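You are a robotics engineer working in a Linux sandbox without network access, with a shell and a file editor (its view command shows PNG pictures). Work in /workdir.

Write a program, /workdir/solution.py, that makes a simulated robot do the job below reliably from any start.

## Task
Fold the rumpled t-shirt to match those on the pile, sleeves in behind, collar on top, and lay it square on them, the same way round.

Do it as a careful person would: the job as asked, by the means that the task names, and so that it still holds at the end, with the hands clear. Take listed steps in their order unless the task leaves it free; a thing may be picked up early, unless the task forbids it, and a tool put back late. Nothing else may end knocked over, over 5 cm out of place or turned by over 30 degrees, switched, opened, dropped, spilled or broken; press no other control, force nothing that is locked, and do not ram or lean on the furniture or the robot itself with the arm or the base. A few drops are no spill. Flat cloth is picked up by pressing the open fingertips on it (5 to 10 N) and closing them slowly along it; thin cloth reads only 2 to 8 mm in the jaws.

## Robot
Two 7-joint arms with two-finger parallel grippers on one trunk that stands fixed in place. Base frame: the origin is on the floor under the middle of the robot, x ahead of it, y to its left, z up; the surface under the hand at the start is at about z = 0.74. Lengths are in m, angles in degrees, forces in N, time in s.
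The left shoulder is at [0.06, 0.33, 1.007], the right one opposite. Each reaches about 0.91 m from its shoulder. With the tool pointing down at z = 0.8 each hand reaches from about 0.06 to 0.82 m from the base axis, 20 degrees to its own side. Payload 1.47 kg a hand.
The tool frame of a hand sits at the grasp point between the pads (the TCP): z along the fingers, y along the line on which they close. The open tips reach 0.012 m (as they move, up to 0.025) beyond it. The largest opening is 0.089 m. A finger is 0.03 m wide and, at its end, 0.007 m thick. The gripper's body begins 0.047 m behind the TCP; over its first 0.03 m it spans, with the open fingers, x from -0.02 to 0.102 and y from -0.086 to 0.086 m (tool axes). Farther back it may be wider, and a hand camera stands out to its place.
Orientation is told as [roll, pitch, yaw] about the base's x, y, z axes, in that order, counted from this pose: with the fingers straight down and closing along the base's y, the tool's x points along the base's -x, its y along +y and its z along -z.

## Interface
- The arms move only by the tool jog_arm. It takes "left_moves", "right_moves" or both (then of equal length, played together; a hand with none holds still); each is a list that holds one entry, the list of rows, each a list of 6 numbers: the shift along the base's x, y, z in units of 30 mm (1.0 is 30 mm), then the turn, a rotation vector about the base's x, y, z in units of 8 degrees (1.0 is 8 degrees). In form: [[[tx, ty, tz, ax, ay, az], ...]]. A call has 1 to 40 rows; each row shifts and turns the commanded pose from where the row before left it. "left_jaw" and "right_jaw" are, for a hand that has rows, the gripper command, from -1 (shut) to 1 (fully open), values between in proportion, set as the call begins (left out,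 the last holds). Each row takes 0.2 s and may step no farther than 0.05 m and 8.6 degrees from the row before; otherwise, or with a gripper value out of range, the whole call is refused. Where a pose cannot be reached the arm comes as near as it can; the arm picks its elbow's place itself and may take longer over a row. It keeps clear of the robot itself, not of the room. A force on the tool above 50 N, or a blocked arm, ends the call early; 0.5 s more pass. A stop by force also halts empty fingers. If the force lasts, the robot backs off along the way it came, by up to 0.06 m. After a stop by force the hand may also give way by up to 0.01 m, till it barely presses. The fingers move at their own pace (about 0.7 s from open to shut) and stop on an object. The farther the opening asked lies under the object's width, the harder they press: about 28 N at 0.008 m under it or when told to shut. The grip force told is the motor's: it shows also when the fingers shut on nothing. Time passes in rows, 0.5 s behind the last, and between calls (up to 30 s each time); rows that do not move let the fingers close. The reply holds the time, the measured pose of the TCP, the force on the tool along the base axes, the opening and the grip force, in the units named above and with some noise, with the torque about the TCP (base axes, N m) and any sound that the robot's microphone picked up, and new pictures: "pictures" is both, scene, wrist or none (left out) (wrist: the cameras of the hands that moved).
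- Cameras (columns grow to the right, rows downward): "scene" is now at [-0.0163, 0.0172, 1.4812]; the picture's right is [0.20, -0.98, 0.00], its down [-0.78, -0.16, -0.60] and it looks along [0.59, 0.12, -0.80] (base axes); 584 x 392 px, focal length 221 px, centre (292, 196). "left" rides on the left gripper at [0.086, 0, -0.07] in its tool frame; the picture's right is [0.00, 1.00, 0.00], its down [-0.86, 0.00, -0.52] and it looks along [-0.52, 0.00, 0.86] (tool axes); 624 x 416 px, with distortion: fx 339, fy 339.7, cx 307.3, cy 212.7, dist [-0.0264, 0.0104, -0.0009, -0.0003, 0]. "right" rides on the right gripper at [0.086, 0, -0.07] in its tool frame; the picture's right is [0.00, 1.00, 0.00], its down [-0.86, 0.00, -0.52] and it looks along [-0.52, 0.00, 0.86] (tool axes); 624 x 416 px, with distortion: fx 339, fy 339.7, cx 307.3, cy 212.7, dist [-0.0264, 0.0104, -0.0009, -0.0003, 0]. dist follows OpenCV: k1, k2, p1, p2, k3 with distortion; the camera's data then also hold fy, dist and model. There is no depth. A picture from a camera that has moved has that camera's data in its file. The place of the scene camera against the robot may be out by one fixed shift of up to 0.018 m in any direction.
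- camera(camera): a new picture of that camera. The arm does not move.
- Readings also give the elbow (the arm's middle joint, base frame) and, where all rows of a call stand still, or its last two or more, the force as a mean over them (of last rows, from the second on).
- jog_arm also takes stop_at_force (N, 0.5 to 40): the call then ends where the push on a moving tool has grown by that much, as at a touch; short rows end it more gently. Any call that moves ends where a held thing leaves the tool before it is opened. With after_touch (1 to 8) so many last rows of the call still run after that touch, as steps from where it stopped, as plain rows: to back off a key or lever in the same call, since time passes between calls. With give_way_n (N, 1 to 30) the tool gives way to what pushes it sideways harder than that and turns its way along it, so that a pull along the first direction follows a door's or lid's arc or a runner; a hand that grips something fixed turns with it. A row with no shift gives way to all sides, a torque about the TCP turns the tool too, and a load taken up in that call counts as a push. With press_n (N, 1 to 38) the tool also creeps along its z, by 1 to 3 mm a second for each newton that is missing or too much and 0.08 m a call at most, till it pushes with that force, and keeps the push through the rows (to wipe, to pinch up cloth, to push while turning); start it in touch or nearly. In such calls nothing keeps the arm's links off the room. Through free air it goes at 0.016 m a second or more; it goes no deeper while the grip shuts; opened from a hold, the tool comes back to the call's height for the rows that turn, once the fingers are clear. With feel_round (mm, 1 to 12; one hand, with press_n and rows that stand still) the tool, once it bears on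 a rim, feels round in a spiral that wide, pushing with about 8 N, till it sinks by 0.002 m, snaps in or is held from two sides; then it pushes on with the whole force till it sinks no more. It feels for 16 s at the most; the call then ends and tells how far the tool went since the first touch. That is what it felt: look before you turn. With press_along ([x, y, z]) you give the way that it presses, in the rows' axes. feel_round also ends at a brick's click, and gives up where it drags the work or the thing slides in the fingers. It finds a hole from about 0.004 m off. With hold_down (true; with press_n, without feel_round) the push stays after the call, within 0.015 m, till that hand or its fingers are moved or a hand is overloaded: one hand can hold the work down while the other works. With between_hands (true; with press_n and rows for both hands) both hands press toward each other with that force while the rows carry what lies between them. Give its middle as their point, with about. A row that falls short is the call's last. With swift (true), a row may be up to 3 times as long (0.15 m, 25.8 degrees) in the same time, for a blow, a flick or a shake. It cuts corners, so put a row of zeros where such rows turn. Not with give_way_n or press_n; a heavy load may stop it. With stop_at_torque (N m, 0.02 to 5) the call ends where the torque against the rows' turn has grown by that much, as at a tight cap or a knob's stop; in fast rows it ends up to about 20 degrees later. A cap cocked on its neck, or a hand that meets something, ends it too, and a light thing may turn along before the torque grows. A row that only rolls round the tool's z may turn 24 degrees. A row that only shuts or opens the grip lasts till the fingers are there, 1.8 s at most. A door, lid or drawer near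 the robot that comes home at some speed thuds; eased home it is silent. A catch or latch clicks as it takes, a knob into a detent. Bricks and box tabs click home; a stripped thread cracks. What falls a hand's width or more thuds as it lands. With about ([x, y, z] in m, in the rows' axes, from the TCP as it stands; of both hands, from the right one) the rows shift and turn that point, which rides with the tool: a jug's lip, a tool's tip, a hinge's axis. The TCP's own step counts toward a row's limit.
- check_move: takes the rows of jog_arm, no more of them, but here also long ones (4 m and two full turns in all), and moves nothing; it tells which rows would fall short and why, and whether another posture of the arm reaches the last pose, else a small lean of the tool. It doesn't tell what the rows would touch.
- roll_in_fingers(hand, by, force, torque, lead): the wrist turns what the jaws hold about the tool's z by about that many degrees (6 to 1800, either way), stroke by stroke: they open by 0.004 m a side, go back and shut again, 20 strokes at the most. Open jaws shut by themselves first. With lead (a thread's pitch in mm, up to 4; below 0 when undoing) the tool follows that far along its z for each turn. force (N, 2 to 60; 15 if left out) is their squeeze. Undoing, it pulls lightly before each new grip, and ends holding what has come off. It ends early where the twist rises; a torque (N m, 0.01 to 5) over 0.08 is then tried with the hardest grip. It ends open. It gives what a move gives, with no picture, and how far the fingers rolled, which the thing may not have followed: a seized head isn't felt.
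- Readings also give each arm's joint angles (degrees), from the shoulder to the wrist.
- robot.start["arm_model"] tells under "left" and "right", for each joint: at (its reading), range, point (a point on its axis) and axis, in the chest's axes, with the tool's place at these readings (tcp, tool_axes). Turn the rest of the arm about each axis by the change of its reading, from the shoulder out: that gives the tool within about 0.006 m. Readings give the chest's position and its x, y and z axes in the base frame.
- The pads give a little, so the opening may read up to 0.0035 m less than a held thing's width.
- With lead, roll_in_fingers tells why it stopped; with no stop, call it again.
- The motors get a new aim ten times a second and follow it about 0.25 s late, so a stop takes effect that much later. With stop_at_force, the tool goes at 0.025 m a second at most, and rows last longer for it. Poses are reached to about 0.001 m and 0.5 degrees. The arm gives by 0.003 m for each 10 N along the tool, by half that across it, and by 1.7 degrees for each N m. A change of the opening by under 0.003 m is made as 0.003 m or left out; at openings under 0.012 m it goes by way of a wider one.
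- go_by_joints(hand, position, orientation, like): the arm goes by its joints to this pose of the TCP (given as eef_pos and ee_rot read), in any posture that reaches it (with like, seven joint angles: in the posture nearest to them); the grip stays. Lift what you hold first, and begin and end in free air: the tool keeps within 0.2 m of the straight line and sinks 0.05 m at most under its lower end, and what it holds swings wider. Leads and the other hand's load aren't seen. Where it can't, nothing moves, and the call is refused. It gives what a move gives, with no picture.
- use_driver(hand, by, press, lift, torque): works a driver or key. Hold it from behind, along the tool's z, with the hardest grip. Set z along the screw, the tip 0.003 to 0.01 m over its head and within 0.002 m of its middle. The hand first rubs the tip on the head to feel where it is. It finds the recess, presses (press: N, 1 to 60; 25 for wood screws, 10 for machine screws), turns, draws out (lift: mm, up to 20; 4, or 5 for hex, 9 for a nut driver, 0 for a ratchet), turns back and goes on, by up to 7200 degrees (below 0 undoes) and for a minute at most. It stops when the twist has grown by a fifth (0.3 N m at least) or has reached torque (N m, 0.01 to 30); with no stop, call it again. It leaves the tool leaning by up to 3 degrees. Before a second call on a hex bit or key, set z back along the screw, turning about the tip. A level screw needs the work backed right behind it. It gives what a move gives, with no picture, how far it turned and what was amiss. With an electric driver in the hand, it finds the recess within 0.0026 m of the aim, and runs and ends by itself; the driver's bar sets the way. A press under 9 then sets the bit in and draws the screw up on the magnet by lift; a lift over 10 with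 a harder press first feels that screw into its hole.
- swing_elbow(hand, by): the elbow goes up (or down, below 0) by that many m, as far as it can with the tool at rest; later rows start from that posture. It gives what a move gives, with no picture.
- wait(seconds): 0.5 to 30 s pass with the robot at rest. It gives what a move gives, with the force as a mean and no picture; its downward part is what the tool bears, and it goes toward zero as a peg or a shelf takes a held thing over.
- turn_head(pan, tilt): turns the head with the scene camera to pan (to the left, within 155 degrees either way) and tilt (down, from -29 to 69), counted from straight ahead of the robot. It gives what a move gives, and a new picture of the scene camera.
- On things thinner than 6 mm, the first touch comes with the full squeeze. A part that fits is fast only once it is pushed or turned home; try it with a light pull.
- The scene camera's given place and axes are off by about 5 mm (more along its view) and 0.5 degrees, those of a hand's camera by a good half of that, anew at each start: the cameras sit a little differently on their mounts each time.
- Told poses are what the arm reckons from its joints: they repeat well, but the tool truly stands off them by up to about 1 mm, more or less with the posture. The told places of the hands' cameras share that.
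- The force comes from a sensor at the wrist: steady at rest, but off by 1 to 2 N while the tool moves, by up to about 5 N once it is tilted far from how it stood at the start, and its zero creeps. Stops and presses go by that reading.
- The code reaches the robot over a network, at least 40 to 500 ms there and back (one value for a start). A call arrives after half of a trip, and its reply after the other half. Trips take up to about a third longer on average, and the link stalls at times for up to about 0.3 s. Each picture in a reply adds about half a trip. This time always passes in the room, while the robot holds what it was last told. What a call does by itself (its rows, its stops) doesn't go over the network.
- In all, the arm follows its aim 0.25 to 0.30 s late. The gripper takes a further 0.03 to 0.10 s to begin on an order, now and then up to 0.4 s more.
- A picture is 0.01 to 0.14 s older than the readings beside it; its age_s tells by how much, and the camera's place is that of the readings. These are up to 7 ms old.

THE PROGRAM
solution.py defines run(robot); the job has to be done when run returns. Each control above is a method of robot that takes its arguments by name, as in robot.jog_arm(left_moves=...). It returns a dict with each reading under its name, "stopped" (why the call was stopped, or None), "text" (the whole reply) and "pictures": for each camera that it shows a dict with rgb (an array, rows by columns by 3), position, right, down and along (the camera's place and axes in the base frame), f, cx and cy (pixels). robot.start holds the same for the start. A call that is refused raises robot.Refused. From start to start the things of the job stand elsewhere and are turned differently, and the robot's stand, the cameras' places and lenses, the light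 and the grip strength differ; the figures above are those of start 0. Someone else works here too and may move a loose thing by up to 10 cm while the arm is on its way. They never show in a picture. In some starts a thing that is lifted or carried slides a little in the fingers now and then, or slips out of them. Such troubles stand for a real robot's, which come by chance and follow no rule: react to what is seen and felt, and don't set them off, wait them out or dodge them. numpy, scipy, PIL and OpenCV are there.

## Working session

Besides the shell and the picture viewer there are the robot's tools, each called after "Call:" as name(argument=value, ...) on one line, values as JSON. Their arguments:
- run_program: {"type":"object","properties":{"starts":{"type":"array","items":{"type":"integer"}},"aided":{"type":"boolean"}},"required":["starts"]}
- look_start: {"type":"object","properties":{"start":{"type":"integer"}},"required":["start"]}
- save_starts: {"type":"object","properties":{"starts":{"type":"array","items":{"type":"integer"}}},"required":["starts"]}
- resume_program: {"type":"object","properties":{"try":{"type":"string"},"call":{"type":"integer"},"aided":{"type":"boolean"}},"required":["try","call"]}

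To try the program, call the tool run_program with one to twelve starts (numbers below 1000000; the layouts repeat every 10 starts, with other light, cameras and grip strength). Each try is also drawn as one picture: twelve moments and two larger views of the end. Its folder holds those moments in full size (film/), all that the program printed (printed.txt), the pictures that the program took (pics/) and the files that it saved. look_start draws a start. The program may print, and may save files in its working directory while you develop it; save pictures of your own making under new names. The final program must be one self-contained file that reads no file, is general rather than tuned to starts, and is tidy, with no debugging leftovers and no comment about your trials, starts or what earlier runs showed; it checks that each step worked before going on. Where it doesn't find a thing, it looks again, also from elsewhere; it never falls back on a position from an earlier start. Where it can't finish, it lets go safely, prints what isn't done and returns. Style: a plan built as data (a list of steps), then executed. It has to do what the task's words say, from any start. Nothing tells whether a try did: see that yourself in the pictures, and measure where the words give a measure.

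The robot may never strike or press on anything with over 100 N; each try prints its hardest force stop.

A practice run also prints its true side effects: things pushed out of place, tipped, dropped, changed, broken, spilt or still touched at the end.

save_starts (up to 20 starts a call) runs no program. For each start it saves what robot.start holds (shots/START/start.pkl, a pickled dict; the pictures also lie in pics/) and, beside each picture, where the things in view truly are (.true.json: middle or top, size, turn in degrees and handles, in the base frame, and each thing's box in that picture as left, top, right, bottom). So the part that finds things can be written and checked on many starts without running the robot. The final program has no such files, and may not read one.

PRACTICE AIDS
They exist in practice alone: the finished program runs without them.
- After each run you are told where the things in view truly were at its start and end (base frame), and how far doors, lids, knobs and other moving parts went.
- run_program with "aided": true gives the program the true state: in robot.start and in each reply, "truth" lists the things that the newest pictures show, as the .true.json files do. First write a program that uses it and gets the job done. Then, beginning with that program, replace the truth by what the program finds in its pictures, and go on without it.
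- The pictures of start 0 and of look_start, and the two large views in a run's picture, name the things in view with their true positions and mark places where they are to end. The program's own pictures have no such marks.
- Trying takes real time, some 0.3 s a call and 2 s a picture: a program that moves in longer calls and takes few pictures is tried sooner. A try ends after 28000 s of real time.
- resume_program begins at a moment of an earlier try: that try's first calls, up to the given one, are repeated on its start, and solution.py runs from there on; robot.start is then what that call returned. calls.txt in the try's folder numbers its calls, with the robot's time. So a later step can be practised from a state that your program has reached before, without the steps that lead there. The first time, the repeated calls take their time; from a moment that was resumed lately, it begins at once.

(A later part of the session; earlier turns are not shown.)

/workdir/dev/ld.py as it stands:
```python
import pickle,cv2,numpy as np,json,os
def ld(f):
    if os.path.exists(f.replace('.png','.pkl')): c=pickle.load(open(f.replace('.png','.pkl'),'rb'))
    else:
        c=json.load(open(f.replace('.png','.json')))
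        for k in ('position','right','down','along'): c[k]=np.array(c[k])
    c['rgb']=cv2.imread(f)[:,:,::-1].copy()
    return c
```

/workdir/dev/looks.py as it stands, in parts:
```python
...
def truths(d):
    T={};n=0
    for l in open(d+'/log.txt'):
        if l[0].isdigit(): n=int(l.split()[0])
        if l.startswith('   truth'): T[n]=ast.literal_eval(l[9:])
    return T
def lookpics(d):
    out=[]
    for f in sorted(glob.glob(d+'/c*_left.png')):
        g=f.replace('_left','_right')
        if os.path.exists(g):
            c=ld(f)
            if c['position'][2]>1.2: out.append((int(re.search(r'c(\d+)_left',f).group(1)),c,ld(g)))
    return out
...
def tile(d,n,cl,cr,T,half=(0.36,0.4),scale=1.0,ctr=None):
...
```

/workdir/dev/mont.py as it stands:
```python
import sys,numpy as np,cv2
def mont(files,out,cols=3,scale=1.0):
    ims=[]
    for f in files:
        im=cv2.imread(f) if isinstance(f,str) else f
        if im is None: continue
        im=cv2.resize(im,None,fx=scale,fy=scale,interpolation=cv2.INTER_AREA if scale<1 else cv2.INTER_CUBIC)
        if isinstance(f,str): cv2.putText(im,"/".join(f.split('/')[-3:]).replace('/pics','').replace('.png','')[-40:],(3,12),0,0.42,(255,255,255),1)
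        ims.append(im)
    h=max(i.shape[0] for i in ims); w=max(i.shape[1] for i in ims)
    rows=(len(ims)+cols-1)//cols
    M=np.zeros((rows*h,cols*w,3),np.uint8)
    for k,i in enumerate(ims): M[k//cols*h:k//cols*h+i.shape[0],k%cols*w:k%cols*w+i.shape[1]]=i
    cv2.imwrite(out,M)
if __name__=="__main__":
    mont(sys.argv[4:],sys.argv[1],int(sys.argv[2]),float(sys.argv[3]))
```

```bash
cd /workdir/dev; python3 story.py ../runs/037_start4[0-4]
```

```text
40: a125 o20 h122 |OPEN@8 a76 o48 h188 |OPEN@22 a81 o80 h339 |LAY@37 a171 o74 h265 b152 c97 t211/215 |LAY@51 a181 o87 h300 b34 c99 t209/211 AFRESH lay it face down |OPEN@66 a320 o53 h308 |OPEN@80 a290 o85 h234 |OPEN@94 a178 o75 h336 |LAY@108 TROUBLE arms have no clear way for that a178 o76 h336 |LAY@109 TROUBLE arms have no clear way for that a177 o76 h336 AFRESH lay it face down |OPEN@111 a78 o93 h334 b20 c20 t253/231 |LAY@125 a179 o91 h350 b5 c10 t216/212 j46 d-9 |L@139 a180 o89 j3 d20 |R@151 a180 o93 j-2 d12 |COL@163 TROUBLE forced AFRESH fold collar end over a2 o26 h198 |OPEN@176 a297 o23 h34 |OPEN@190 a77 o30 h134 |OPEN@204 a20 o51 h348 |OPEN@218 a223 o52 h242 |OPEN@232 a272 o78 h282 |LAY@246 a178 o84 h298 b58 c30 t217/176 |LAY@260 a181 o87 h298 b50 c48 t219/215 AFRESH lay it face down |OPEN@275 a181 o50 h242 |OPEN@289 a181 o72 h338 b155 c27 t242/260 |LAY@303 a179 o93 h344 b7 c3 t231/239 j51 d-14 |L@317 a179 o93 j5 d11 |R@329 a177 o91 j0 d11 |COL@341 |FETCH@353 |STACK@364 |BACK@376 END None
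41: a296 o19 h78 |OPEN@8 a317 o49 h212 |OPEN@22 a80 o76 h336 |LAY@36 a180 o91 h344 b6 c9 t196/220 j43 d-8 |L@50 a180 o92 j4 d12 |R@62 a180 o91 j-1 d15 |COL@74 !r:the force on the tool passed i TROUBLE forced AFRESH fold collar end over a273 o25 h196 |OPEN@89 TROUBLE arms have no clear way for that a272 o25 h196 |OPEN@90 TROUBLE arms have no clear way for that a273 o25 h194 |OPEN@91 TROUBLE arms have no clear way for that a273 o25 h198 |OPEN@92 TROUBLE arms have no clear way for that a274 o25 h196 |OPEN@93 TROUBLE arms have no clear way for that a273 o25 h196 |OPEN@94 TROUBLE arms have no clear way for that a273 o25 h194 AFRESH spread shirt out |OPEN@96 TROUBLE arms have no clear way for that a272 o25 h194 |OPEN@97 TROUBLE arms have no clear way for that a273 o25 h196 |OPEN@98 TROUBLE arms have no clear way for that a272 o25 h196 |OPEN@99 TROUBLE arms have no clear way for that a273 o25 h196 |OPEN@100 TROUBLE arms have no clear way for that a272 o25 h196 |OPEN@101 TROUBLE arms have no clear way for that a182 o25 h193 |OPEN@102 TROUBLE arms have no clear way for that a273 o25 h196 AFRESH spread shirt out |OPEN@104 TROUBLE arms have no clear way for that a273 o25 h196 |OPEN@105 TROUBLE arms have no clear way for that a272 o25 h196 |OPEN@106 TROUBLE arms have no clear way for that a273 o25 h194 |OPEN@107 TROUBLE arms have no clear way for that a273 o25 h196 |OPEN@108 TROUBLE arms have no clear way for that a273 o25 h196 |OPEN@109 TROUBLE arms have no clear way for that a273 o25 h196 |OPEN@110 TROUBLE arms have no clear way for that a273 o25 h194 AFRESH spread shirt out |OPEN@112 TROUBLE arms have no clear way for that a273 o25 h196 |OPEN@113 TROUBLE arms have no clear way for that a183 o25 h202 |OPEN@114 TROUBLE arms have no clear way for that a273 o25 h196 |OPEN@115 TROUBLE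 arms have no clear way for that a272 o25 h196 |OPEN@116 TROUBLE arms have no clear way for that a272 o25 h192 |OPEN@117 TROUBLE arms have no clear way for that a273 o25 h194 |OPEN@118 TROUBLE arms have no clear way for that a183 o25 h202 AFRESH spread shirt out |OPEN@120 TROUBLE arms have no clear way for that a273 o25 h194 |OPEN@121 TROUBLE arms have no clear way for that a272 o25 h196 |OPEN@122 TROUBLE arms have no clear way for that a273 o25 h194 |OPEN@123 TROUBLE arms have no clear way for that a182 o25 h204 |OPEN@124 TROUBLE arms have no clear way for that a273 o25 h196 |OPEN@125 TROUBLE arms have no clear way for that a272 o25 h196 |OPEN@126 TROUBLE arms have no clear way for that a272 o25 h196 AFRESH spread shirt out END spread shirt out
42: a273 o19 h81 |OPEN@8 a74 o45 h164 |OPEN@23 a80 o90 h338 |LAY@38 a179 o89 h328 b36 c47 t216/226 |LAY@52 a179 o93 h340 b5 c9 t222/230 j51 d-6 |L@66 a179 o92 j3 d11 |R@78 a179 o92 j-2 d8 |COL@91 !l:the held thing left the tool;  TROUBLE a move ended early (stopped in row 4 (le a182 o91 j1 d16 |COL@104 |FETCH@116 |STACK@130 |BACK@144 TROUBLE forced AFRESH slide pile back |OFF@152 a131 o13 h98 |OPEN@165 a300 o28 h88 |OPEN@180 a179 o54 h241 |OPEN@195 a183 o76 h332 |LAY@210 TROUBLE arms have no clear way for that a182 o76 h332 |LAY@213 TROUBLE arms have no clear way for that a182 o76 h332 AFRESH lay it face down |OPEN@219 a279 o89 h296 b47 c59 t235/243 |LAY@235 a180 o90 h328 b16 c45 t198/200 j40 d-9 |L@249 a180 o92 j4 d11 |R@261 a180 o94 j3 d11 |COL@274 |FETCH@286 |STACK@300 |BACK@313 END None
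43: a158 o19 h185 |OPEN@9 a76 o48 h170 |OPEN@24 a82 o90 h341 |LAY@39 a178 o91 h348 b4 c10 t200/223 j45 d-7 |L@53 a178 o92 j6 d18 |R@66 a179 o94 j5 d5 |COL@78 TROUBLE forced AFRESH fold collar end over a0 o28 h202 |OPEN@91 a301 o22 h62 |OPEN@106 a179 o36 h110 |OPEN@121 a69 o42 h74 |OPEN@135 a71 o76 h339 |LAY@150 a179 o90 h348 b15 c24 t221/215 j48 d2 |L@164 a179 o89 j-1 d19 |R@177 a180 o95 j7 d1 |COL@189 |FETCH@201 |STACK@212 |BACK@225 END None
44: a297 o20 h83 |OPEN@8 a302 o48 h126 |OPEN@22 a83 o90 h352 |LAY@36 a180 o90 h342 b3 c20 t207/207 j45 d-7 |L@50 MISSED ['left'] a181 o90 j-1 d16 |R@68 a181 o94 j2 d6 |COL@80 MISSED ['left'] TROUBLE forced AFRESH fold collar end over a1 o29 h208 |OPEN@98 a73 o41 h145 |OPEN@112 a269 o63 h293 |OPEN@126 a0 o87 h336 b38 c47 t214/190 |LAY@140 TROUBLE arms have no clear way for that a0 o87 h334 b37 c45 t216/190 |LAY@141 TROUBLE arms have no clear way for that a0 o86 h334 b37 c45 t215/191 AFRESH lay it face down |OPEN@143 a96 o73 h333 b176 c41 t202/109 |LAY@158 a179 o91 h336 |LAY@172 TROUBLE arms have no clear way for that a179 o91 h336 AFRESH lay it face down |OPEN@174 a290 o50 h139 |OPEN@188 a72 o79 h298 |LAY@202 a186 o82 h366 b65 c28 t211/232 |LAY@216 a186 o80 h362 b76 c23 t209/226 AFRESH lay it face down |OPEN@231 a70 o50 h146 |OPEN@246 a277 o84 h309 b83 c76 t236/248 |LAY@260 TROUBLE arms have no clear way for that a277 o83 h307 b86 c76 t235/248 |LAY@261 TROUBLE arms have no clear way for that a283 o83 h307 b84 c77 t258/223 AFRESH lay it face down |OPEN@263 a181 o73 h327 |LAY@277 TROUBLE arms have no clear way for that a181 o73 h329 |LAY@278 TROUBLE arms have no clear way for that a181 o73 h329 AFRESH lay it face down END lay it face down
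```

```bash
cd /workdir/dev; python3 story.py ../runs/037_start4[5-9]
```

```text
45: a264 o19 h81 |OPEN@9 a76 o48 h186 |OPEN@24 a83 o86 h336 |LAY@39 a178 o91 h340 b6 c13 t230/206 j48 d-4 |L@54 a178 o90 j2 d12 |R@67 a178 o93 j1 d7 |COL@79 TROUBLE forced AFRESH fold collar end over a270 o27 h212 |OPEN@92 a67 o20 h26 |OPEN@107 a268 o29 h171 |OPEN@122 a159 o33 h126 |OPEN@137 a190 o45 h167 |OPEN@153 a310 o41 h126 |OPEN@169 a179 o65 h167 AFRESH spread shirt out |OPEN@187 a96 o61 h318 |OPEN@202 a166 o74 h314 b159 c110 t157/256 |LAY@217 a183 o83 h336 b65 c75 t215/178 |LAY@231 a183 o82 h324 b78 c77 t208/183 AFRESH lay it face down |OPEN@246 a316 o51 h284 |OPEN@261 a287 o71 h276 b175 c81 t242/225 |LAY@276 a188 o76 h348 b99 c67 t202/211 |LAY@290 a187 o75 h348 b109 c67 t202/203 AFRESH lay it face down |OPEN@305 a318 o49 h297 |OPEN@320 a288 o71 h294 b177 c63 t235/221 |LAY@335 a188 o74 h358 b121 c52 t218/218 |LAY@349 a186 o76 h362 b113 c40 t216/217 AFRESH lay it face down |OPEN@364 a317 o51 h270 |OPEN@380 a83 o42 h102 |OPEN@395 a72 o80 h314 |LAY@410 ERR Traceback (most recent call last):
46: a303 o19 h78 |OPEN@8 a74 o48 h173 |OPEN@23 a79 o79 h320 |LAY@38 a181 o92 h340 b19 c25 t219/247 j46 d-13 |L@52 a181 o93 j4 d11 |R@64 a180 o86 j-9 d17 |COL@77 TROUBLE forced AFRESH fold collar end over a181 o23 h190 |OPEN@90 !l:the held thing left the tool;  TROUBLE cloth slipped out of fingers a17 o23 h97 |OPEN@106 a164 o34 h149 |OPEN@121 a281 o82 h267 b112 c82 t242/263 |LAY@136 TROUBLE arms have no clear way for that a287 o81 h270 b113 c84 t268/246 |LAY@139 TROUBLE arms have no clear way for that a281 o82 h270 b111 c82 t243/267 AFRESH lay it face down |OPEN@145 a179 o70 h322 b193 c20 t269/268 |LAY@160 a180 o92 h336 |LAY@174 TROUBLE arms have no clear way for that a180 o92 h344 AFRESH lay it face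 down |OPEN@176 a173 o47 h245 |OPEN@191 a280 o77 h274 |LAY@206 a179 o82 h338 b81 c17 t229/219 |LAY@220 a176 o83 h346 b68 c18 t225/223 AFRESH lay it face down |OPEN@235 a179 o47 h237 |OPEN@250 a76 o71 h270 b181 c40 t246/212 |LAY@265 a176 o81 h348 b89 c9 t212/237 |LAY@279 a177 o80 h344 b86 c7 t215/210 AFRESH lay it face down |OPEN@294 a184 o43 h235 |OPEN@309 a280 o41 h112 |OPEN@324 a279 o76 h310 |LAY@339 a171 o75 h352 b128 c56 t214/204 |LAY@354 a174 o79 h355 b89 c34 t216/208 AFRESH lay it face down END lay it face down
47: a270 o20 h81 |OPEN@9 a88 o50 h196 |OPEN@24 a83 o90 h352 |LAY@39 a181 o90 h338 b4 c18 t210/204 j44 d-10 |L@53 a180 o92 j6 d12 |R@65 a180 o95 j6 d1 |COL@78 a180 o48 j11 d95 AFRESH fold collar end over h207 |OPEN@91 a292 o24 h44 |OPEN@106 a85 o32 h150 |OPEN@121 a200 o35 h173 |OPEN@136 a169 o37 h133 |OPEN@151 a178 o77 h336 b100 c28 t238/267 |LAY@166 a179 o93 h350 b1 c6 t236/226 j51 d-5 |L@180 a177 o93 j7 d11 |R@192 a176 o94 j2 d9 |COL@205 a172 o47 j6 d95 AFRESH fold collar end over h202 |OPEN@218 a73 o24 h51 |OPEN@233 a6 o51 h208 |OPEN@248 a201 o88 h304 |LAY@263 TROUBLE arms have no clear way for that a201 o89 h300 |LAY@266 TROUBLE arms have no clear way for that a201 o89 h300 AFRESH lay it face down |OPEN@272 a179 o59 h242 |OPEN@287 a75 o88 h299 |LAY@302 a178 o92 h332 b8 c8 t232/219 j56 d0 |L@316 a178 o91 j9 d9 |R@328 a178 o93 j9 d-3 |COL@341 |FETCH@353 |STACK@367 |BACK@380 TROUBLE forced AFRESH slide pile back |OFF@388 a30 o17 h105 |OPEN@401 a296 o28 h92 |OPEN@416 ERR Traceback (most recent call last):
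48: a303 o20 h80 |OPEN@10 a74 o50 h173 |OPEN@25 TROUBLE cloth slipped out of fingers a3 o32 h76 |OPEN@41 a318 o59 h259 |OPEN@56 a179 o76 h333 |LAY@71 TROUBLE arms have no clear way for that a178 o76 h333 |LAY@74 TROUBLE arms have no clear way for that a178 o76 h331 AFRESH lay it face down |OPEN@80 a77 o88 h306 b49 c11 t231/219 |LAY@95 a178 o91 h334 b7 c9 t216/221 j39 d-4 |L@109 a176 o93 j10 d8 |R@121 a176 o94 j3 d10 |COL@134 |FETCH@146 |STACK@160 |BACK@173 TROUBLE forced AFRESH slide pile back |OFF@181 a96 o16 h113 |OPEN@194 a168 o31 h89 |OPEN@209 a290 o68 h294 |OPEN@224 a182 o75 h339 |LAY@239 TROUBLE arms have no clear way for that a181 o75 h341 |LAY@242 TROUBLE arms have no clear way for that a182 o75 h343 AFRESH lay it face down |OPEN@248 a77 o87 h342 b53 c14 t242/247 |LAY@263 a180 o93 h346 b3 c5 t220/232 j44 d-11 |L@277 a179 o93 j5 d10 |R@289 a178 o93 j5 d12 |COL@302 |FETCH@314 |STACK@328 |BACK@341 END None
49: a295 o19 h88 |OPEN@9 a75 o48 h183 |OPEN@24 a81 o81 h345 |LAY@39 a179 o92 h348 b6 c9 t209/221 j47 d-4 |L@53 a178 o93 j6 d6 |R@66 a178 o96 j1 d3 |COL@78 |FETCH@90 |STACK@101 |BACK@114 TROUBLE forced AFRESH slide pile back |OFF@122 a300 o17 h143 |OPEN@137 a153 o50 h208 |OPEN@152 a91 o70 h326 |LAY@167 a178 o87 h344 b17 c21 t177/208 j43 d-12 |L@181 a177 o92 j10 d8 |R@194 a178 o91 j15 d-5 |COL@206 a175 o44 j25 d94 AFRESH fold collar end over h208 |OPEN@219 TROUBLE cloth slipped out of fingers a1 o28 h38 |OPEN@235 a292 o42 h65 |OPEN@250 a270 o46 h251 |OPEN@265 a167 o43 h154 |OPEN@280 a84 o53 h192 |OPEN@295 a94 o54 h250 AFRESH spread shirt out |OPEN@313 a357 o70 h324 b165 c95 t155/159 |LAY@328 TROUBLE arms have no clear way for that a357 o70 h324 b175 c96 t154/159 |LAY@331 TROUBLE arms have no clear way for that a357 o70 h322 b171 c95 t154/158 AFRESH lay it face down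 |OPEN@337 a271 o55 h151 |OPEN@352 a101 o60 h307 |OPEN@367 a180 o67 h221 |OPEN@382 a89 o58 h229 |OPEN@397 a89 o54 h218 |OPEN@412 ERR Traceback (most recent call last):
```

```bash
cd /workdir/dev; for r in ../runs/037_start4*; do echo $r; grep -E "^(packet|collar|neck|pile )" $r/log.txt | cut -c1-170; done 2>&1 | head -150; cat cv.py; cat seg.py
```

```text
../runs/037_start40
pile [0.551 0.506] [0.23  0.207] angle 0.9 flare 2.9 jut 0.003 print 0.0040 [-0.042  0.009] creases 15
neck [ 0.332 -0.01 ] 0.004
neck [ 0.332 -0.01 ] 0.004
packet [ 0.573 -0.014] [0.473 0.207] angle 0.5 flare 2.2 jut 0.010 print 0.0000 None creases 121
collar [-0.09258212  0.09130235] [-0.10408191  0.10405011] -0.24678596352117044 0.23839997313630842 0.0065962504613517724
neck [0.345 0.006] -0.008
neck [0.345 0.006] -0.003
packet [ 0.587 -0.002] [0.471 0.207] angle -2.2 flare 2.5 jut 0.019 print 0.0000 None creases 110
collar [-0.09105185  0.09496426] [-0.10471136  0.10397941] -0.2530566784823477 0.23674949831063163 -0.0036146289342361025
packet [ 0.71 -0.01] [0.226 0.214] angle -0.9 flare 0.5 jut 0.005 print 0.0054 [-0.022  0.007] creases 17
packet [ 0.71 -0.01] [0.226 0.214] angle -0.9 flare 0.5 jut 0.005 print 0.0054 [-0.022  0.007] creases 17
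pile [0.551 0.506] [0.229 0.207] angle 1.0 flare 3.0 jut 0.004 print 0.0040 [-0.041  0.008] creases 16
pile [ 0.443 -0.01 ] [0.234 0.208] angle -0.1 flare 2.3 jut 0.004 print 0.0035 [-0.047  0.006] creases 16
packet [ 0.71 -0.01] [0.226 0.214] angle -0.9 flare 0.7 jut 0.005 print 0.0058 [-0.021  0.007] creases 16
packet [ 0.71 -0.01] [0.226 0.214] angle -0.9 flare 0.7 jut 0.005 print 0.0058 [-0.021  0.007] creases 16
pile [ 0.436 -0.008] [0.239 0.211] angle 1.9 flare 0.7 jut 0.004 print 0.0058 [-0.042  0.005] creases 17
pile [0.545 0.508] [0.235 0.213] angle 3.6 flare 1.4 jut 0.004 print 0.0045 [-0.041  0.01 ] creases 18
../runs/037_start41
pile [0.603 0.61 ] [0.232 0.208] angle 1.0 flare 2.7 jut 0.003 print 0.0039 [-0.043  0.008] creases 16
neck [0.398 0.081] -0.008
neck [0.398 0.081] -0.005
packet [0.639 0.079] [0.482 0.201] angle -0.3 flare 1.4 jut 0.012 print 0.0000 None creases 126
collar [-0.0938219   0.09423234] [-0.10000072  0.10205332] -0.2527683513198224 0.24439807577073372 0.0009815546152663387
../runs/037_start42
pile [0.453 0.506] [0.229 0.205] angle 1.2 flare 2.8 jut 0.003 print 0.0037 [-0.042  0.008] creases 14
neck [ 0.314 -0.002] 0.002
neck [ 0.314 -0.002] 0.003
packet [ 0.557 -0.004] [0.47  0.201] angle -0.2 flare 0.5 jut 0.016 print 0.0000 None creases 122
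collar [-0.10039091  0.09756337] [-0.10144813  0.10247994] -0.24902077759717486 0.2350981855227188 0.0030699944133940633
packet [ 0.559 -0.007] [0.458 0.202] angle 2.0 flare -0.3 jut 0.017 print 0.0000 None creases 114
collar [-0.10587189  0.09528922] [-0.09995264  0.09733989] -0.24559040142519423 0.23004447867639882 0.015
packet [ 0.685 -0.008] [0.224 0.216] angle 2.0 flare 2.8 jut 0.011 print 0.0048 [-0.02 -0.  ] creases 22
packet [ 0.685 -0.008] [0.224 0.216] angle 2.0 flare 2.8 jut 0.011 print 0.0048 [-0.02 -0.  ] creases 22
pile [0.454 0.507] [0.227 0.205] angle 0.9 flare 3.0 jut 0.003 print 0.0038 [-0.042  0.008] creases 14
pile [ 0.425 -0.014] [0.233 0.209] angle 2.5 flare 2.3 jut 0.003 print 0.0034 [-0.047  0.006] creases 17
packet [ 0.685 -0.008] [0.225 0.216] angle 2.2 flare 2.9 jut 0.012 print 0.0052 [-0.018 -0.001] creases 22
packet [ 0.685 -0.008] [0.225 0.216] angle 2.2 flare 2.9 jut 0.012 print 0.0052 [-0.018 -0.001] creases 22
pile [ 0.421 -0.017] [0.231 0.221] angle 3.9 flare 1.8 jut 0.006 print 0.0054 [-0.039  0.002] creases 23
pile [0.456 0.506] [0.231 0.212] angle 0.8 flare 3.4 jut 0.007 print 0.0040 [-0.039  0.005] creases 18
pile [0.459 0.506] [0.227 0.204] angle 0.5 flare 3.1 jut 0.003 print 0.0038 [-0.041  0.009] creases 15
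neck [0.312 0.003] 0.002
neck [0.312 0.003] 0.009
packet [0.552 0.011] [0.464 0.21 ] angle -0.3 flare 1.8 jut 0.015 print 0.0000 None creases 129
collar [-0.09027281  0.09178752] [-0.10660381  0.10546375] -0.24564932015369137 0.2338410918434413 -0.00979379944988916
packet [0.679 0.009] [0.221 0.212] angle 1.0 flare 1.2 jut 0.019 print 0.0034 [-0.022 -0.001] creases 37
packet [0.679 0.009] [0.221 0.212] angle 1.0 flare 1.2 jut 0.019 print 0.0034 [-0.022 -0.001] creases 37
pile [0.459 0.506] [0.227 0.204] angle 0.5 flare 3.0 jut 0.003 print 0.0037 [-0.042  0.008] creases 15
pile [0.418 0.007] [0.231 0.207] angle 1.4 flare 2.0 jut 0.005 print 0.0034 [-0.046  0.008] creases 17
packet [0.68  0.009] [0.221 0.213] angle 1.1 flare 1.3 jut 0.016 print 0.0036 [-0.023 -0.002] creases 38
packet [0.68  0.009] [0.221 0.213] angle 1.1 flare 1.3 jut 0.016 print 0.0036 [-0.023 -0.002] creases 38
pile [0.414 0.008] [0.233 0.214] angle 1.5 flare 0.8 jut 0.005 print 0.0044 [-0.045  0.003] creases 28
pile [0.451 0.508] [0.232 0.211] angle 1.2 flare 1.7 jut 0.007 print 0.0035 [-0.041  0.004] creases 26
../runs/037_start43
pile [0.457 0.406] [0.229 0.207] angle 1.5 flare 3.0 jut 0.003 print 0.0038 [-0.044  0.009] creases 15
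neck [0.33  0.005] 0.004
neck [0.33  0.005] 0.007
packet [ 0.569 -0.001] [0.477 0.214] angle -0.4 flare 1.9 jut 0.015 print 0.0000 None creases 121
collar [-0.09579146  0.11035079] [-0.10739405  0.10666982] -0.25126651280648876 0.2426111188309525 -0.0021382804846982306
neck [ 0.323 -0.006] 0.014
neck [ 0.323 -0.006] 0.014
packet [ 0.564 -0.005] [0.475 0.219] angle 0.8 flare 1.4 jut 0.010 print 0.0000 None creases 101
collar [-0.09845256  0.11571356] [-0.10996208  0.10870129] -0.24638429109784984 0.2385549154919355 -0.006482885556281832
packet [ 0.69  -0.008] [0.228 0.228] angle -0.1 flare 0.3 jut 0.004 print 0.0049 [-0.027 -0.002] creases 22
packet [ 0.69  -0.008] [0.228 0.228] angle -0.1 flare 0.3 jut 0.004 print 0.0049 [-0.027 -0.002] creases 22
pile [0.457 0.406] [0.229 0.207] angle 1.3 flare 2.9 jut 0.003 print 0.0038 [-0.044  0.009] creases 15
pile [ 0.425 -0.005] [0.232 0.205] angle -1.2 flare 0.7 jut 0.003 print 0.0035 [-0.048  0.006] creases 18
packet [ 0.69  -0.008] [0.228 0.228] angle 0.1 flare 0.1 jut 0.006 print 0.0050 [-0.027 -0.002] creases 23
packet [ 0.69  -0.008] [0.228 0.228] angle 0.1 flare 0.1 jut 0.006 print 0.0050 [-0.027 -0.002] creases 23
pile [ 0.423 -0.004] [0.236 0.234] angle -2.3 flare -1.8 jut 0.005 print 0.0052 [-0.048 -0.004] creases 37
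pile [0.453 0.412] [0.233 0.231] angle 2.6 flare 1.1 jut 0.004 print 0.0040 [-0.045 -0.002] creases 33
../runs/037_start44
pile [0.553 0.51 ] [0.232 0.21 ] angle 1.0 flare 3.0 jut 0.004 print 0.0039 [-0.042  0.008] creases 15
neck [ 0.36 -0.  ] 0.002
neck [ 0.36 -0.  ] 0.007
packet [0.604 0.004] [0.48  0.213] angle 1.6 flare 1.1 jut 0.017 print 0.0000 None creases 127
collar [-0.10104244  0.10278662] [-0.10746037  0.10498487] -0.2558643620211159 0.24106606486777987 0.0016955043708438249
../runs/037_start45
pile [0.501 0.357] [0.23  0.207] angle 1.5 flare 3.0 jut 0.003 print 0.0039 [-0.043  0.009] creases 15
neck [ 0.319 -0.047] 0.0
neck [ 0.319 -0.047] 0.004
packet [ 0.56  -0.054] [0.464 0.208] angle -1.5 flare 0.7 jut 0.015 print 0.0000 None creases 102
collar [-0.09462916  0.09772131] [-0.10271249  0.10712518] -0.24545189998545625 0.2338935911061043 -0.00016713437680535665
../runs/037_start46
pile [0.553 0.609] [0.224 0.202] angle 1.0 flare 2.7 jut 0.004 print 0.0035 [-0.042  0.009] creases 14
neck [0.364 0.059] -0.01
neck [0.364 0.059] -0.003
packet [0.604 0.066] [0.472 0.184] angle 0.1 flare 1.2 jut 0.012 print 0.0000 None creases 103
collar [-0.08727873  0.08480837] [-0.09204579  0.09198713] -0.2458800263727043 0.23790147965918837 -0.004836062471157615
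../runs/037_start47
pile [0.507 0.608] [0.232 0.209] angle 1.2 flare 2.9 jut 0.004 print 0.0038 [-0.043  0.008] creases 16
neck [0.327 0.077] -0.008
neck [0.327 0.077] 0.001
packet [0.569 0.07 ] [0.48  0.222] angle 0.9 flare 1.4 jut 0.012 print 0.0000 None creases 127
collar [-0.10686286  0.10514174] [-0.11221732  0.11161089] -0.2519484589332118 0.24220623991130324 0.011718257039972412
packet [0.702 0.066] [0.241 0.236] angle 3.0 flare 1.2 jut 0.011 print 0.0050 [-0.024 -0.007] creases 36
neck [0.319 0.061] 0.002
neck [0.319 0.061] 0.01
packet [0.56  0.056] [0.48  0.212] angle -3.7 flare 1.3 jut 0.014 print 0.0000 [-0.169 -0.023] creases 113
collar [-0.10264537  0.10069751] [-0.10655285  0.10749842] -0.2523466441329146 0.24200687773009688 -0.009348801217862563
packet [0.69 0.05] [0.227 0.216] angle -4.3 flare 0.7 jut 0.019 print 0.0053 [-0.012  0.001] creases 13
neck [0.333 0.083] 0.008
neck [0.333 0.083] 0.008
packet [0.575 0.075] [0.482 0.227] angle -1.4 flare 1.0 jut 0.011 print 0.0000 None creases 96
collar [-0.11194646  0.10854523] [-0.11311401  0.11388633] -0.25020172819820286 0.24344433630663592 0.003036928589398695
packet [0.714 0.07 ] [0.236 0.237] angle -3.1 flare 0.8 jut 0.011 print 0.0055 [-0.021 -0.008] creases 19
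packet [0.714 0.07 ] [0.236 0.237] angle -3.1 flare 0.8 jut 0.011 print 0.0055 [-0.021 -0.008] creases 19
pile [0.507 0.608] [0.233 0.21 ] angle 1.3 flare 3.1 jut 0.004 print 0.0039 [-0.042  0.008] creases 17
pile [0.445 0.083] [0.236 0.21 ] angle -2.3 flare 2.1 jut 0.004 print 0.0030 [-0.046  0.007] creases 17
packet [0.714 0.07 ] [0.236 0.236] angle -2.9 flare 0.5 jut 0.012 print 0.0059 [-0.019 -0.008] creases 18
packet [0.714 0.07 ] [0.236 0.236] angle -2.9 flare 0.5 jut 0.012 print 0.0059 [-0.019 -0.008] creases 18
pile [0.441 0.078] [0.234 0.233] angle -4.8 flare -0.2 jut 0.004 print 0.0049 [-0.039 -0.005] creases 26
pile [0.499 0.61 ] [0.235 0.232] angle 0.6 flare 1.3 jut 0.006 print 0.0041 [-0.04  -0.006] creases 29
pile [0.5   0.613] [0.235 0.217] angle 0.8 flare 4.9 jut 0.004 print 0.0040 [-0.043  0.01 ] creases 18
../runs/037_start48
pile [0.508 0.607] [0.229 0.205] angle 1.3 flare 3.1 jut 0.003 print 0.0038 [-0.041  0.008] creases 14
neck [0.32  0.079] -0.008
neck [0.32  0.079] 0.006
packet [0.563 0.07 ] [0.479 0.208] angle -4.2 flare 1.6 jut 0.014 print 0.0000 None creases 112
collar [-0.09300106  0.09401157] [-0.10554828  0.10514055] -0.25160352130995317 0.24193241662307638 -0.009739390756044191
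packet [0.689 0.059] [0.23  0.213] angle -2.5 flare 0.4 jut 0.014 print 0.0050 [-0.014 -0.014] creases 26
packet [0.689 0.059] [0.23  0.213] angle -2.5 flare 0.4 jut 0.014 print 0.0050 [-0.014 -0.014] creases 26
pile [0.508 0.607] [0.23  0.206] angle 1.7 flare 3.0 jut 0.003 print 0.0039 [-0.041  0.008] creases 15
pile [0.425 0.069] [0.231 0.209] angle -2.5 flare 2.6 jut 0.003 print 0.0031 [-0.049  0.006] creases 17
packet [0.689 0.06 ] [0.23  0.213] angle -2.4 flare 0.6 jut 0.013 print 0.0054 [-0.012 -0.015] creases 27
packet [0.689 0.06 ] [0.23  0.213] angle -2.4 flare 0.6 jut 0.013 print 0.0054 [-0.012 -0.015] creases 27
pile [0.429 0.065] [0.242 0.209] angle -2.5 flare -0.6 jut 0.005 print 0.0050 [-0.04  -0.013] creases 26
pile [0.496 0.605] [0.236 0.206] angle 0.3 flare 1.2 jut 0.007 print 0.0041 [-0.038 -0.008] creases 28
pile [0.487 0.609] [0.231 0.207] angle 0.6 flare 3.3 jut 0.003 print 0.0038 [-0.043  0.008] creases 15
neck [0.323 0.065] 0.0
neck [0.323 0.065] 0.007
packet [0.562 0.068] [0.473 0.21 ] angle -1.8 flare 2.6 jut 0.013 print 0.0000 None creases 118
collar [-0.09273494  0.09204844] [-0.10713902  0.10559336] -0.24900466980796432 0.23747053545729438 -0.01032587473882367
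packet [0.688 0.062] [0.226 0.217] angle 0.9 flare 0.9 jut 0.006 print 0.0047 [-0.012 -0.012] creases 41
packet [0.688 0.062] [0.226 0.217] angle 0.9 flare 0.9 jut 0.006 print 0.0047 [-0.012 -0.012] creases 41
pile [0.487 0.609] [0.231 0.207] angle 0.6 flare 3.3 jut 0.003 print 0.0038 [-0.043  0.008] creases 15
pile [0.43  0.058] [0.236 0.208] angle -0.4 flare 2.6 jut 0.003 print 0.0030 [-0.051  0.007] creases 18
packet [0.687 0.062] [0.226 0.217] angle 1.2 flare 0.8 jut 0.006 print 0.0051 [-0.012 -0.012] creases 39
packet [0.687 0.062] [0.226 0.217] angle 1.2 flare 0.8 jut 0.006 print 0.0051 [-0.012 -0.012] creases 39
pile [0.43  0.061] [0.231 0.21 ] angle 1.0 flare 0.5 jut 0.003 print 0.0049 [-0.039 -0.01 ] creases 41
pile [0.502 0.61 ] [0.229 0.213] angle 2.4 flare 1.5 jut 0.002 print 0.0040 [-0.038 -0.002] creases 38
../runs/037_start49
pile [0.404 0.36 ] [0.231 0.206] angle 1.1 flare 2.9 jut 0.002 print 0.0041 [-0.044  0.008] creases 16
neck [ 0.332 -0.026] -0.006
neck [ 0.332 -0.026] 0.01
packet [ 0.573 -0.028] [0.475 0.211] angle -1.3 flare 0.1 jut 0.013 print 0.0000 None creases 103
collar [-0.10558838  0.10624348] [-0.10593391  0.10603142] -0.24850593747415686 0.24075215297260746 -0.0036693198269103335
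packet [ 0.7  -0.03] [0.231 0.223] angle 1.4 flare 1.8 jut 0.013 print 0.0054 [-0.025 -0.005] creases 11
packet [ 0.7  -0.03] [0.231 0.223] angle 1.4 flare 1.8 jut 0.013 print 0.0054 [-0.025 -0.005] creases 11
pile [0.404 0.36 ] [0.231 0.206] angle 1.2 flare 2.8 jut 0.002 print 0.0041 [-0.044  0.009] creases 16
"""cv.py px cols half RUN:n[:hand]:x:y:z ... top views"""
import sys
from core import *
from ld import ld
from mont import mont
px,cols,half=int(sys.argv[1]),int(sys.argv[2]),float(sys.argv[3]); ims=[]
for a in sys.argv[4:]:
    d,n,h,x,y,z=a.split(':'); cam=ld('../runs/%s/c%03d_%s.png'%(d,int(n),{'l':'left','r':'right'}[h]))
    g=np.linspace(half,-half,px); P=np.dstack([float(x)+g[:,None]+0*g,float(y)+g[None]+0*g[:,None],np.full((px,px),float(z))])
    u,v=project(cam,P); im=cv2.remap(cam['rgb'][:,:,::-1].copy(),u,v,cv2.INTER_CUBIC)
    im=np.clip((im*(200/np.percentile(im[...,2],90))-15)*1.15,0,255).astype(np.uint8)
    cv2.putText(im,d[-2:]+' c'+n+h,(3,14),0,0.5,(255,255,255),1); ims.append(im)
mont(ims,'/tmp/m.png',cols)
"""seg.py RUN first last: compact call lines"""
import sys,re
d,a,b=sys.argv[1],int(sys.argv[2]),int(sys.argv[3]); n=0; J=len(sys.argv)>4
for l in open('/workdir/runs/'+d+'/log.txt',errors='replace'):
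    if l[:1].isdigit(): n=int(l.split()[0])
    if a<=n<=b and not l.startswith(('   truth','   piletruth')):
        l=re.sub(r' real \S+','',l); l=l.replace('stop None ','').replace(', ',' ')
        if not J: l=re.sub(r' E\[.*?\] J\[.*?\]','',l)
        l=re.sub(r'\(the readings.*?\|','|',l); l=re.sub(r'; the commanded.*?\|',' |',l); l=re.sub(r'(\d\.\d{3})\d',r'\1',l)
        print(l.rstrip()[:420 if J else 260])
```

```bash
cd /workdir/dev; cat looks.py; cat ld.py; cat mont.py; ls ../runs/037_start45 | head -30; grep -n "STEP" ../runs/037_start45/log.txt | head -3
```

```text
import sys,glob,re,ast
from a_core import *
from ld import ld
from mont import mont
def truths(d):
    T={};n=0
    for l in open(d+'/log.txt'):
        if l[0].isdigit(): n=int(l.split()[0])
        if l.startswith('   truth'): T[n]=ast.literal_eval(l[9:])
    return T
def lookpics(d):
    out=[]
    for f in sorted(glob.glob(d+'/c*_left.png')):
        g=f.replace('_left','_right')
        if os.path.exists(g):
            c=ld(f)
            if c['position'][2]>1.2: out.append((int(re.search(r'c(\d+)_left',f).group(1)),c,ld(g)))
    return out
import os
def tile(d,n,cl,cr,T,half=(0.36,0.4),scale=1.0,ctr=None):
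    v=View(cl); im=np.clip(v.rgb[:,:,::-1]*1.1,0,255).astype(np.uint8).copy()
    t=T.get(n)
    if t:
        for k,p in enumerate(t['own_corners']+[t['neck']]):
            q=to_cell(p[:2]).astype(int); cv2.circle(im,tuple(map(int,q)),4,[(0,255,0),(0,255,0),(255,255,0),(255,255,0),(255,255,255)][k],-1 if k%2==0 else 1)
    if ctr is None: ctr=(cl['position'][0]+0.22,(cl['position'][1]+cr['position'][1])/2)
    q=to_cell(ctr).astype(int); a,b=int(half[0]/RES),int(half[1]/RES)
    im=cv2.copyMakeBorder(im,200,200,200,200,0)[q[1]-a+200:q[1]+a+200,q[0]-b+200:q[0]+b+200].copy()
    im=cv2.resize(im,None,fx=scale,fy=scale,interpolation=cv2.INTER_AREA)
    cv2.putText(im,d.split('start')[-1]+' c%d'%n,(3,14),0,0.5,(255,255,255),1)
    return im
if __name__=="__main__":
    cols=int(sys.argv[1]); scale=float(sys.argv[2]); sl=eval('slice(%s)'%sys.argv[3]); ims=[]
    for d in sys.argv[4:]:
        T=truths(d); row=[tile(d,n,a,b,T,scale=scale) for n,a,b in lookpics(d)[sl]]
        per=len(range(100)[sl]) if len(range(100)[sl])<20 else len(row)
        ims+=row+[np.zeros((8,8,3),np.uint8)]*(per-len(row))
    mont(ims,'/tmp/m.png',cols)
import pickle,cv2,numpy as np,json,os
def ld(f):
    if os.path.exists(f.replace('.png','.pkl')): c=pickle.load(open(f.replace('.png','.pkl'),'rb'))
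    else:
        c=json.load(open(f.replace('.png','.json')))
        for k in ('position','right','down','along'): c[k]=np.array(c[k])
    c['rgb']=cv2.imread(f)[:,:,::-1].copy()
    return c
import sys,numpy as np,cv2
def mont(files,out,cols=3,scale=1.0):
    ims=[]
    for f in files:
        im=cv2.imread(f) if isinstance(f,str) else f
        if im is None: continue
        im=cv2.resize(im,None,fx=scale,fy=scale,interpolation=cv2.INTER_AREA if scale<1 else cv2.INTER_CUBIC)
        if isinstance(f,str): cv2.putText(im,"/".join(f.split('/')[-3:]).replace('/pics','').replace('.png','')[-40:],(3,12),0,0.42,(255,255,255),1)
        ims.append(im)
    h=max(i.shape[0] for i in ims); w=max(i.shape[1] for i in ims)
    rows=(len(ims)+cols-1)//cols
    M=np.zeros((rows*h,cols*w,3),np.uint8)
    for k,i in enumerate(ims): M[k//cols*h:k//cols*h+i.shape[0],k%cols*w:k%cols*w+i.shape[1]]=i
    cv2.imwrite(out,M)
if __name__=="__main__":
    mont(sys.argv[4:],sys.argv[1],int(sys.argv[2]),float(sys.argv[3]))
c004_left.pkl
c004_left.png
c004_right.pkl
c004_right.png
c006_left.pkl
c006_left.png
c009_left.pkl
c009_left.png
c009_right.pkl
c009_right.png
c024_left.pkl
c024_left.png
c024_right.pkl
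c024_right.png
c039_left.pkl
c039_left.png
c039_right.pkl
c039_right.png
c054_left.pkl
c054_left.png
c054_right.pkl
c054_right.png
c067_left.pkl
c067_left.png
c067_right.pkl
c067_right.png
c079_left.pkl
c079_left.png
c079_right.pkl
c079_right.png
29:STEP spread the shirt out
65:STEP spread the shirt out
105:STEP lay it face down
```

```bash
cd /workdir/dev; python3 looks.py 6 0.7 "7,25" ../runs/037_start45
```

```text
(no output)
```

View /tmp/m.png

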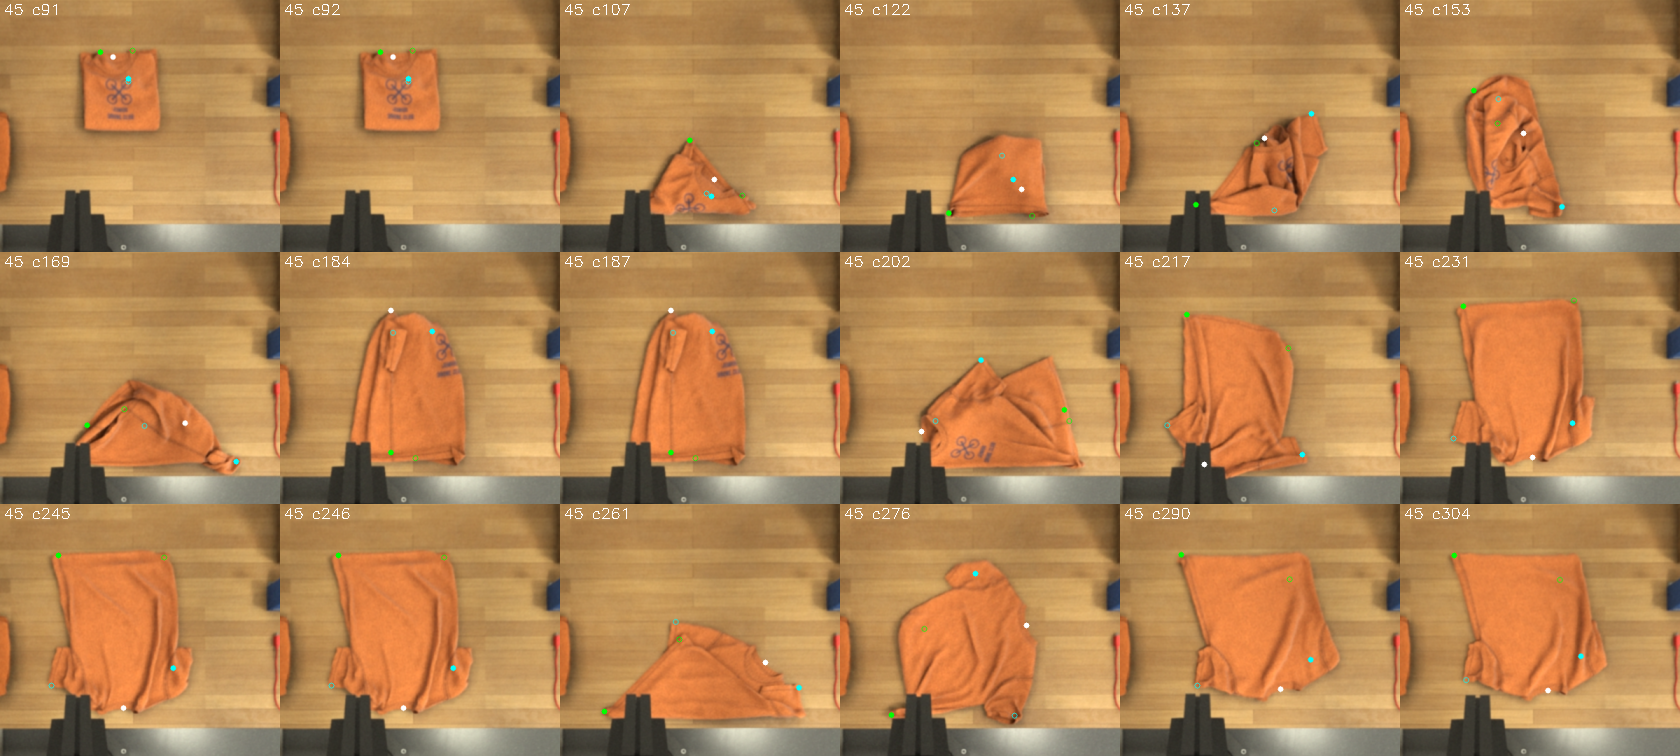

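```bash
cd /workdir/dev; python3 - <<'E'
from looks import *
ims=[]
for d,ns in (('037_start40',(22,37,51,65,80,94)),('037_start44',(126,158,188,202,216,246)),('037_start46',(121,160,191,206,220,265))):
    d='../runs/'+d; T=truths(d); L={n:(a,b) for n,a,b in lookpics(d)}
    ims+=[tile(d,n,*L[n],T,scale=0.7) for n in ns]
mont(ims,'/tmp/m.png',6)
E
python3 seg.py 037_start41 74 90
```

```text
74 jog_arm t 177.7 |l [0.426 0.314 1.299] [0.0 42.0 -180.0] F[1.6 -2.4 0.4] o0.0 g20.2 |r [0.426 -0.026 1.299] [0.2 42.1 -179.7] F[-0.3 0.0 0.3] o0.0 g18.6
area 0.095 print 0.0
fit [0.876 0.08 ] -179.7 miss 0.003 warp 0.007 overlap 0.910
side jut -0.001 dent 0.015
packet [0.639 0.079] [0.482 0.201] angle -0.3 flare 1.4 jut 0.012 print 0.000 None creases 126
fit [0.876 0.08 ] -179.7 miss 0.003 warp 0.007 overlap 0.910
side jut -0.001 dent 0.015
STEP fold the collar end over
collar [-0.093219   0.0943234] [-0.1000072  0.1025332] -0.252683513198224 0.2449807577073372 0.000815546152663387
risk 0.0 {'left': (360 [33.0 -21.0 -26.0 128.0 -9.0 71.0 77.0]) 'right': (180 [54.0 3.0 -15.0 106.0 1.0 71.0 104.0])}
75 go_by_joints t 180.5 |l [0.439 0.304 1.009] [-0.1 -0.1 -115.3] F[0.2 0.2 0.2] o0.0 g20.0 |r [0.425 -0.025 1.3] [0.2 42.1 -179.7] F[-0.5 0.1 0.0] o0.0 g18.8
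76 go_by_joints t 182.3 |l [0.439 0.304 1.009] [-0.1 -0.1 -115.4] F[0.3 0.3 0.1] o0.0 g19.9 |r [0.44 -0.016 1.01] [0.0 0.1 114.5] F[-0.8 0.2 0.4] o0.0 g18.6
77 go_by_joints t 183.5 |l [0.439 0.304 1.009] [-0.1 -0.1 -115.4] F[0.1 0.2 0.1] o0.0 g20.3 |r [0.439 -0.016 1.010] [-0.1 0.1 114.6] F[-0.6 0.3 0.3] o0.0 g18.5
78 jog_arm t 185.2 |l [0.423 0.162 0.823] [-0.1 -0.1 -115.5] F[0.1 0.1 0.2] o0.036 g0.0 |r [0.422 -0.001 0.823] [0.2 -0.2 114.7] F[-0.9 0.3 0.7] o0.036 g0.0
79 jog_arm t 186.3 |l [0.422 0.161 0.772] [0.1 0.2 -114.9] F[-0.1 0.3 1.2] o0.036 g0.0 |r [0.421 -0.001 0.772] [-0.1 0.0 114.7] F[-0.6 0.2 0.4] o0.036 g0.1
80 jog_arm t 187.5 |l [0.423 0.161 0.769] [0.3 0.2 -114.9] F[-0.3 0.6 2.5] o0.036 g0.1 |r [0.422 -0.000 0.768] [-0.4 0.0 114.7] F[-0.7 -0.4 4.4] o0.036 g0.1
81 jog_arm t 188.8 |l [0.423 0.161 0.768] [0.5 0.2 -114.8] F[0.5 1.4 5.3] o0.036 g0.6 |r [0.423 -0.000 0.767] [-0.6 -0.1 114.7] F[-0.2 -0.6 5.6] o0.036 g1.0
82 jog_arm t 190.4 |l [0.424 0.160 0.769] [0.7 0.2 -114.9] F[1.0 -1.1 5.7] o0.003 g25.1 |r [0.424 -0.000 0.768] [-0.6 -0.2 114.6] F[1.0 1.5 5.8] o0.003 g25.2
83 jog_arm t 194.5 |l [0.841 0.164 0.778] [26.1 6.0 -114.0] F[-0.4 -2.6 3.4] o0.003 g25.4 |r [0.839 -0.010 0.778] [-47.6 2.2 113.7] F[-1.1 0.7 1.1] o0.003 g25.0
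84 jog_arm t 196.7 stop stopped in row 6 (right hand): the force on the tool passed its limit at 50 N |l [0.850 0.165 0.779] [29.2 6.8 -113.6] F[2.1 -2.8 2.5] o0.040 g0.1 |r [0.848 -0.010 0.782] [-64.0 2.6 113.0] F[0.0 0.4 2.2] o0.040 g0.1
85 jog_arm t 199.1 |l [0.660 0.302 1.008] [0.1 0.1 -115.3] F[0.2 0.0 0.1] o0.039 g0.1 |r [0.659 -0.016 1.009] [-6.3 -0.3 114.3] F[-0.5 0.3 0.4] o0.040 g0.1
86 go_by_joints t 201.3 |l [0.426 0.313 1.299] [-0.1 42.0 179.9] F[1.9 -2.3 0.9] o0.039 g0.1 |r [0.659 -0.016 1.008] [-6.2 -0.3 114.4] F[-0.5 0.1 0.2] o0.040 g0.2
87 go_by_joints t 204.0 |l [0.426 0.313 1.299] [-0.1 42.0 180.0] F[1.6 -2.3 0.5] o0.039 g0.1 |r [0.427 -0.025 1.299] [-0.2 41.9 179.9] F[-0.4 -0.1 0.3] o0.040 g0.0
88 jog_arm t 206.0 |l [0.426 0.314 1.300] [-0.1 42.0 180.0] F[1.6 -2.3 0.5] o0.0 g18.8 |r [0.427 -0.025 1.299] [-0.2 41.9 179.9] F[-0.2 -0.1 0.1] o0.0 g18.6
area 0.045 print 0.004
TROUBLE forced
AFRESH fold the collar end over
89 jog_arm t 207.1 |l [0.426 0.314 1.300] [-0.1 42.0 180.0] F[1.6 -2.3 0.6] o0.0 g18.8 |r [0.427 -0.025 1.299] [-0.2 41.9 179.9] F[-0.2 0.1 0.5] o0.0 g18.7
area 0.045 print 0.004
fit [0.765 0.278] -86.8 miss 0.007 warp 0.125 overlap 0.252
hem 0.196
STEP spread the shirt out
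risk 27.67 {'left': (0 [2.0 26.0 -0.0 76.0 0.0 79.0 -38.0]) 'right': (0 [56.0 55.0 -68.0 52.0 51.0 91.0 -30.0])}
risk 154.58 {'left': (180 [2.0 26.0 -0.0 76.0 0.0 79.0 52.0]) 'right': (0 [46.0 44.0 -36.0 54.0 25.0 82.0 68.0])}
risk 117.02 {'left': (0 [-22.0 29.0 34.0 75.0 -16.0 80.0 -129.0]) 'right': (180 [28.0 40.0 -0.0 55.0 0.0 79.0 38.0])}
risk 48.65 {'left': (180 [-22.0 29.0 34.0 75.0 -16.0 80.0 -39.0]) 'right': (360 [28.0 40.0 0.0 55.0 -0.0 79.0 -22.0])}
TROUBLE the arms have no clear way for that
90 jog_arm t 209.1 |l [0.426 0.314 1.300] [-0.1 42.0 180.0] F[1.5 -2.2 0.6] o0.0 g19.1 |r [0.427 -0.025 1.299] [-0.2 41.9 179.9] F[-0.4 -0.1 0.2] o0.0 g19.0
area 0.044 print 0.004
fit [0.767 0.278] -87.3 miss 0.007 warp 0.124 overlap 0.251
hem 0.196
STEP spread the shirt out
risk 28.11 {'left': (0 [2.0 26.0 -0.0 76.0 0.0 79.0 -38.0]) 'right': (0 [46.0 44.0 -36.0 54.0 25.0 82.0 -22.0])}
risk 157.74 {'left': (180 [2.0 26.0 -0.0 76.0 0.0 79.0 52.0]) 'right': (0 [46.0 44.0 -36.0 54.0 25.0 82.0 68.0])}
risk 113.18 {'left': (180 [2.0 26.0 -0.0 76.0 0.0 79.0 42.0]) 'right': (180 [28.0 40.0 0.0 55.0 0.0 79.0 28.0])}
risk 47.31 {'left': (180 [-22.0 29.0 34.0 75.0 -16.0 80.0 -39.0]) 'right': (360 [28.0 40.0 0.0 55.0 -0.0 79.0 -22.0])}
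TROUBLE the arms have no clear way for that
```

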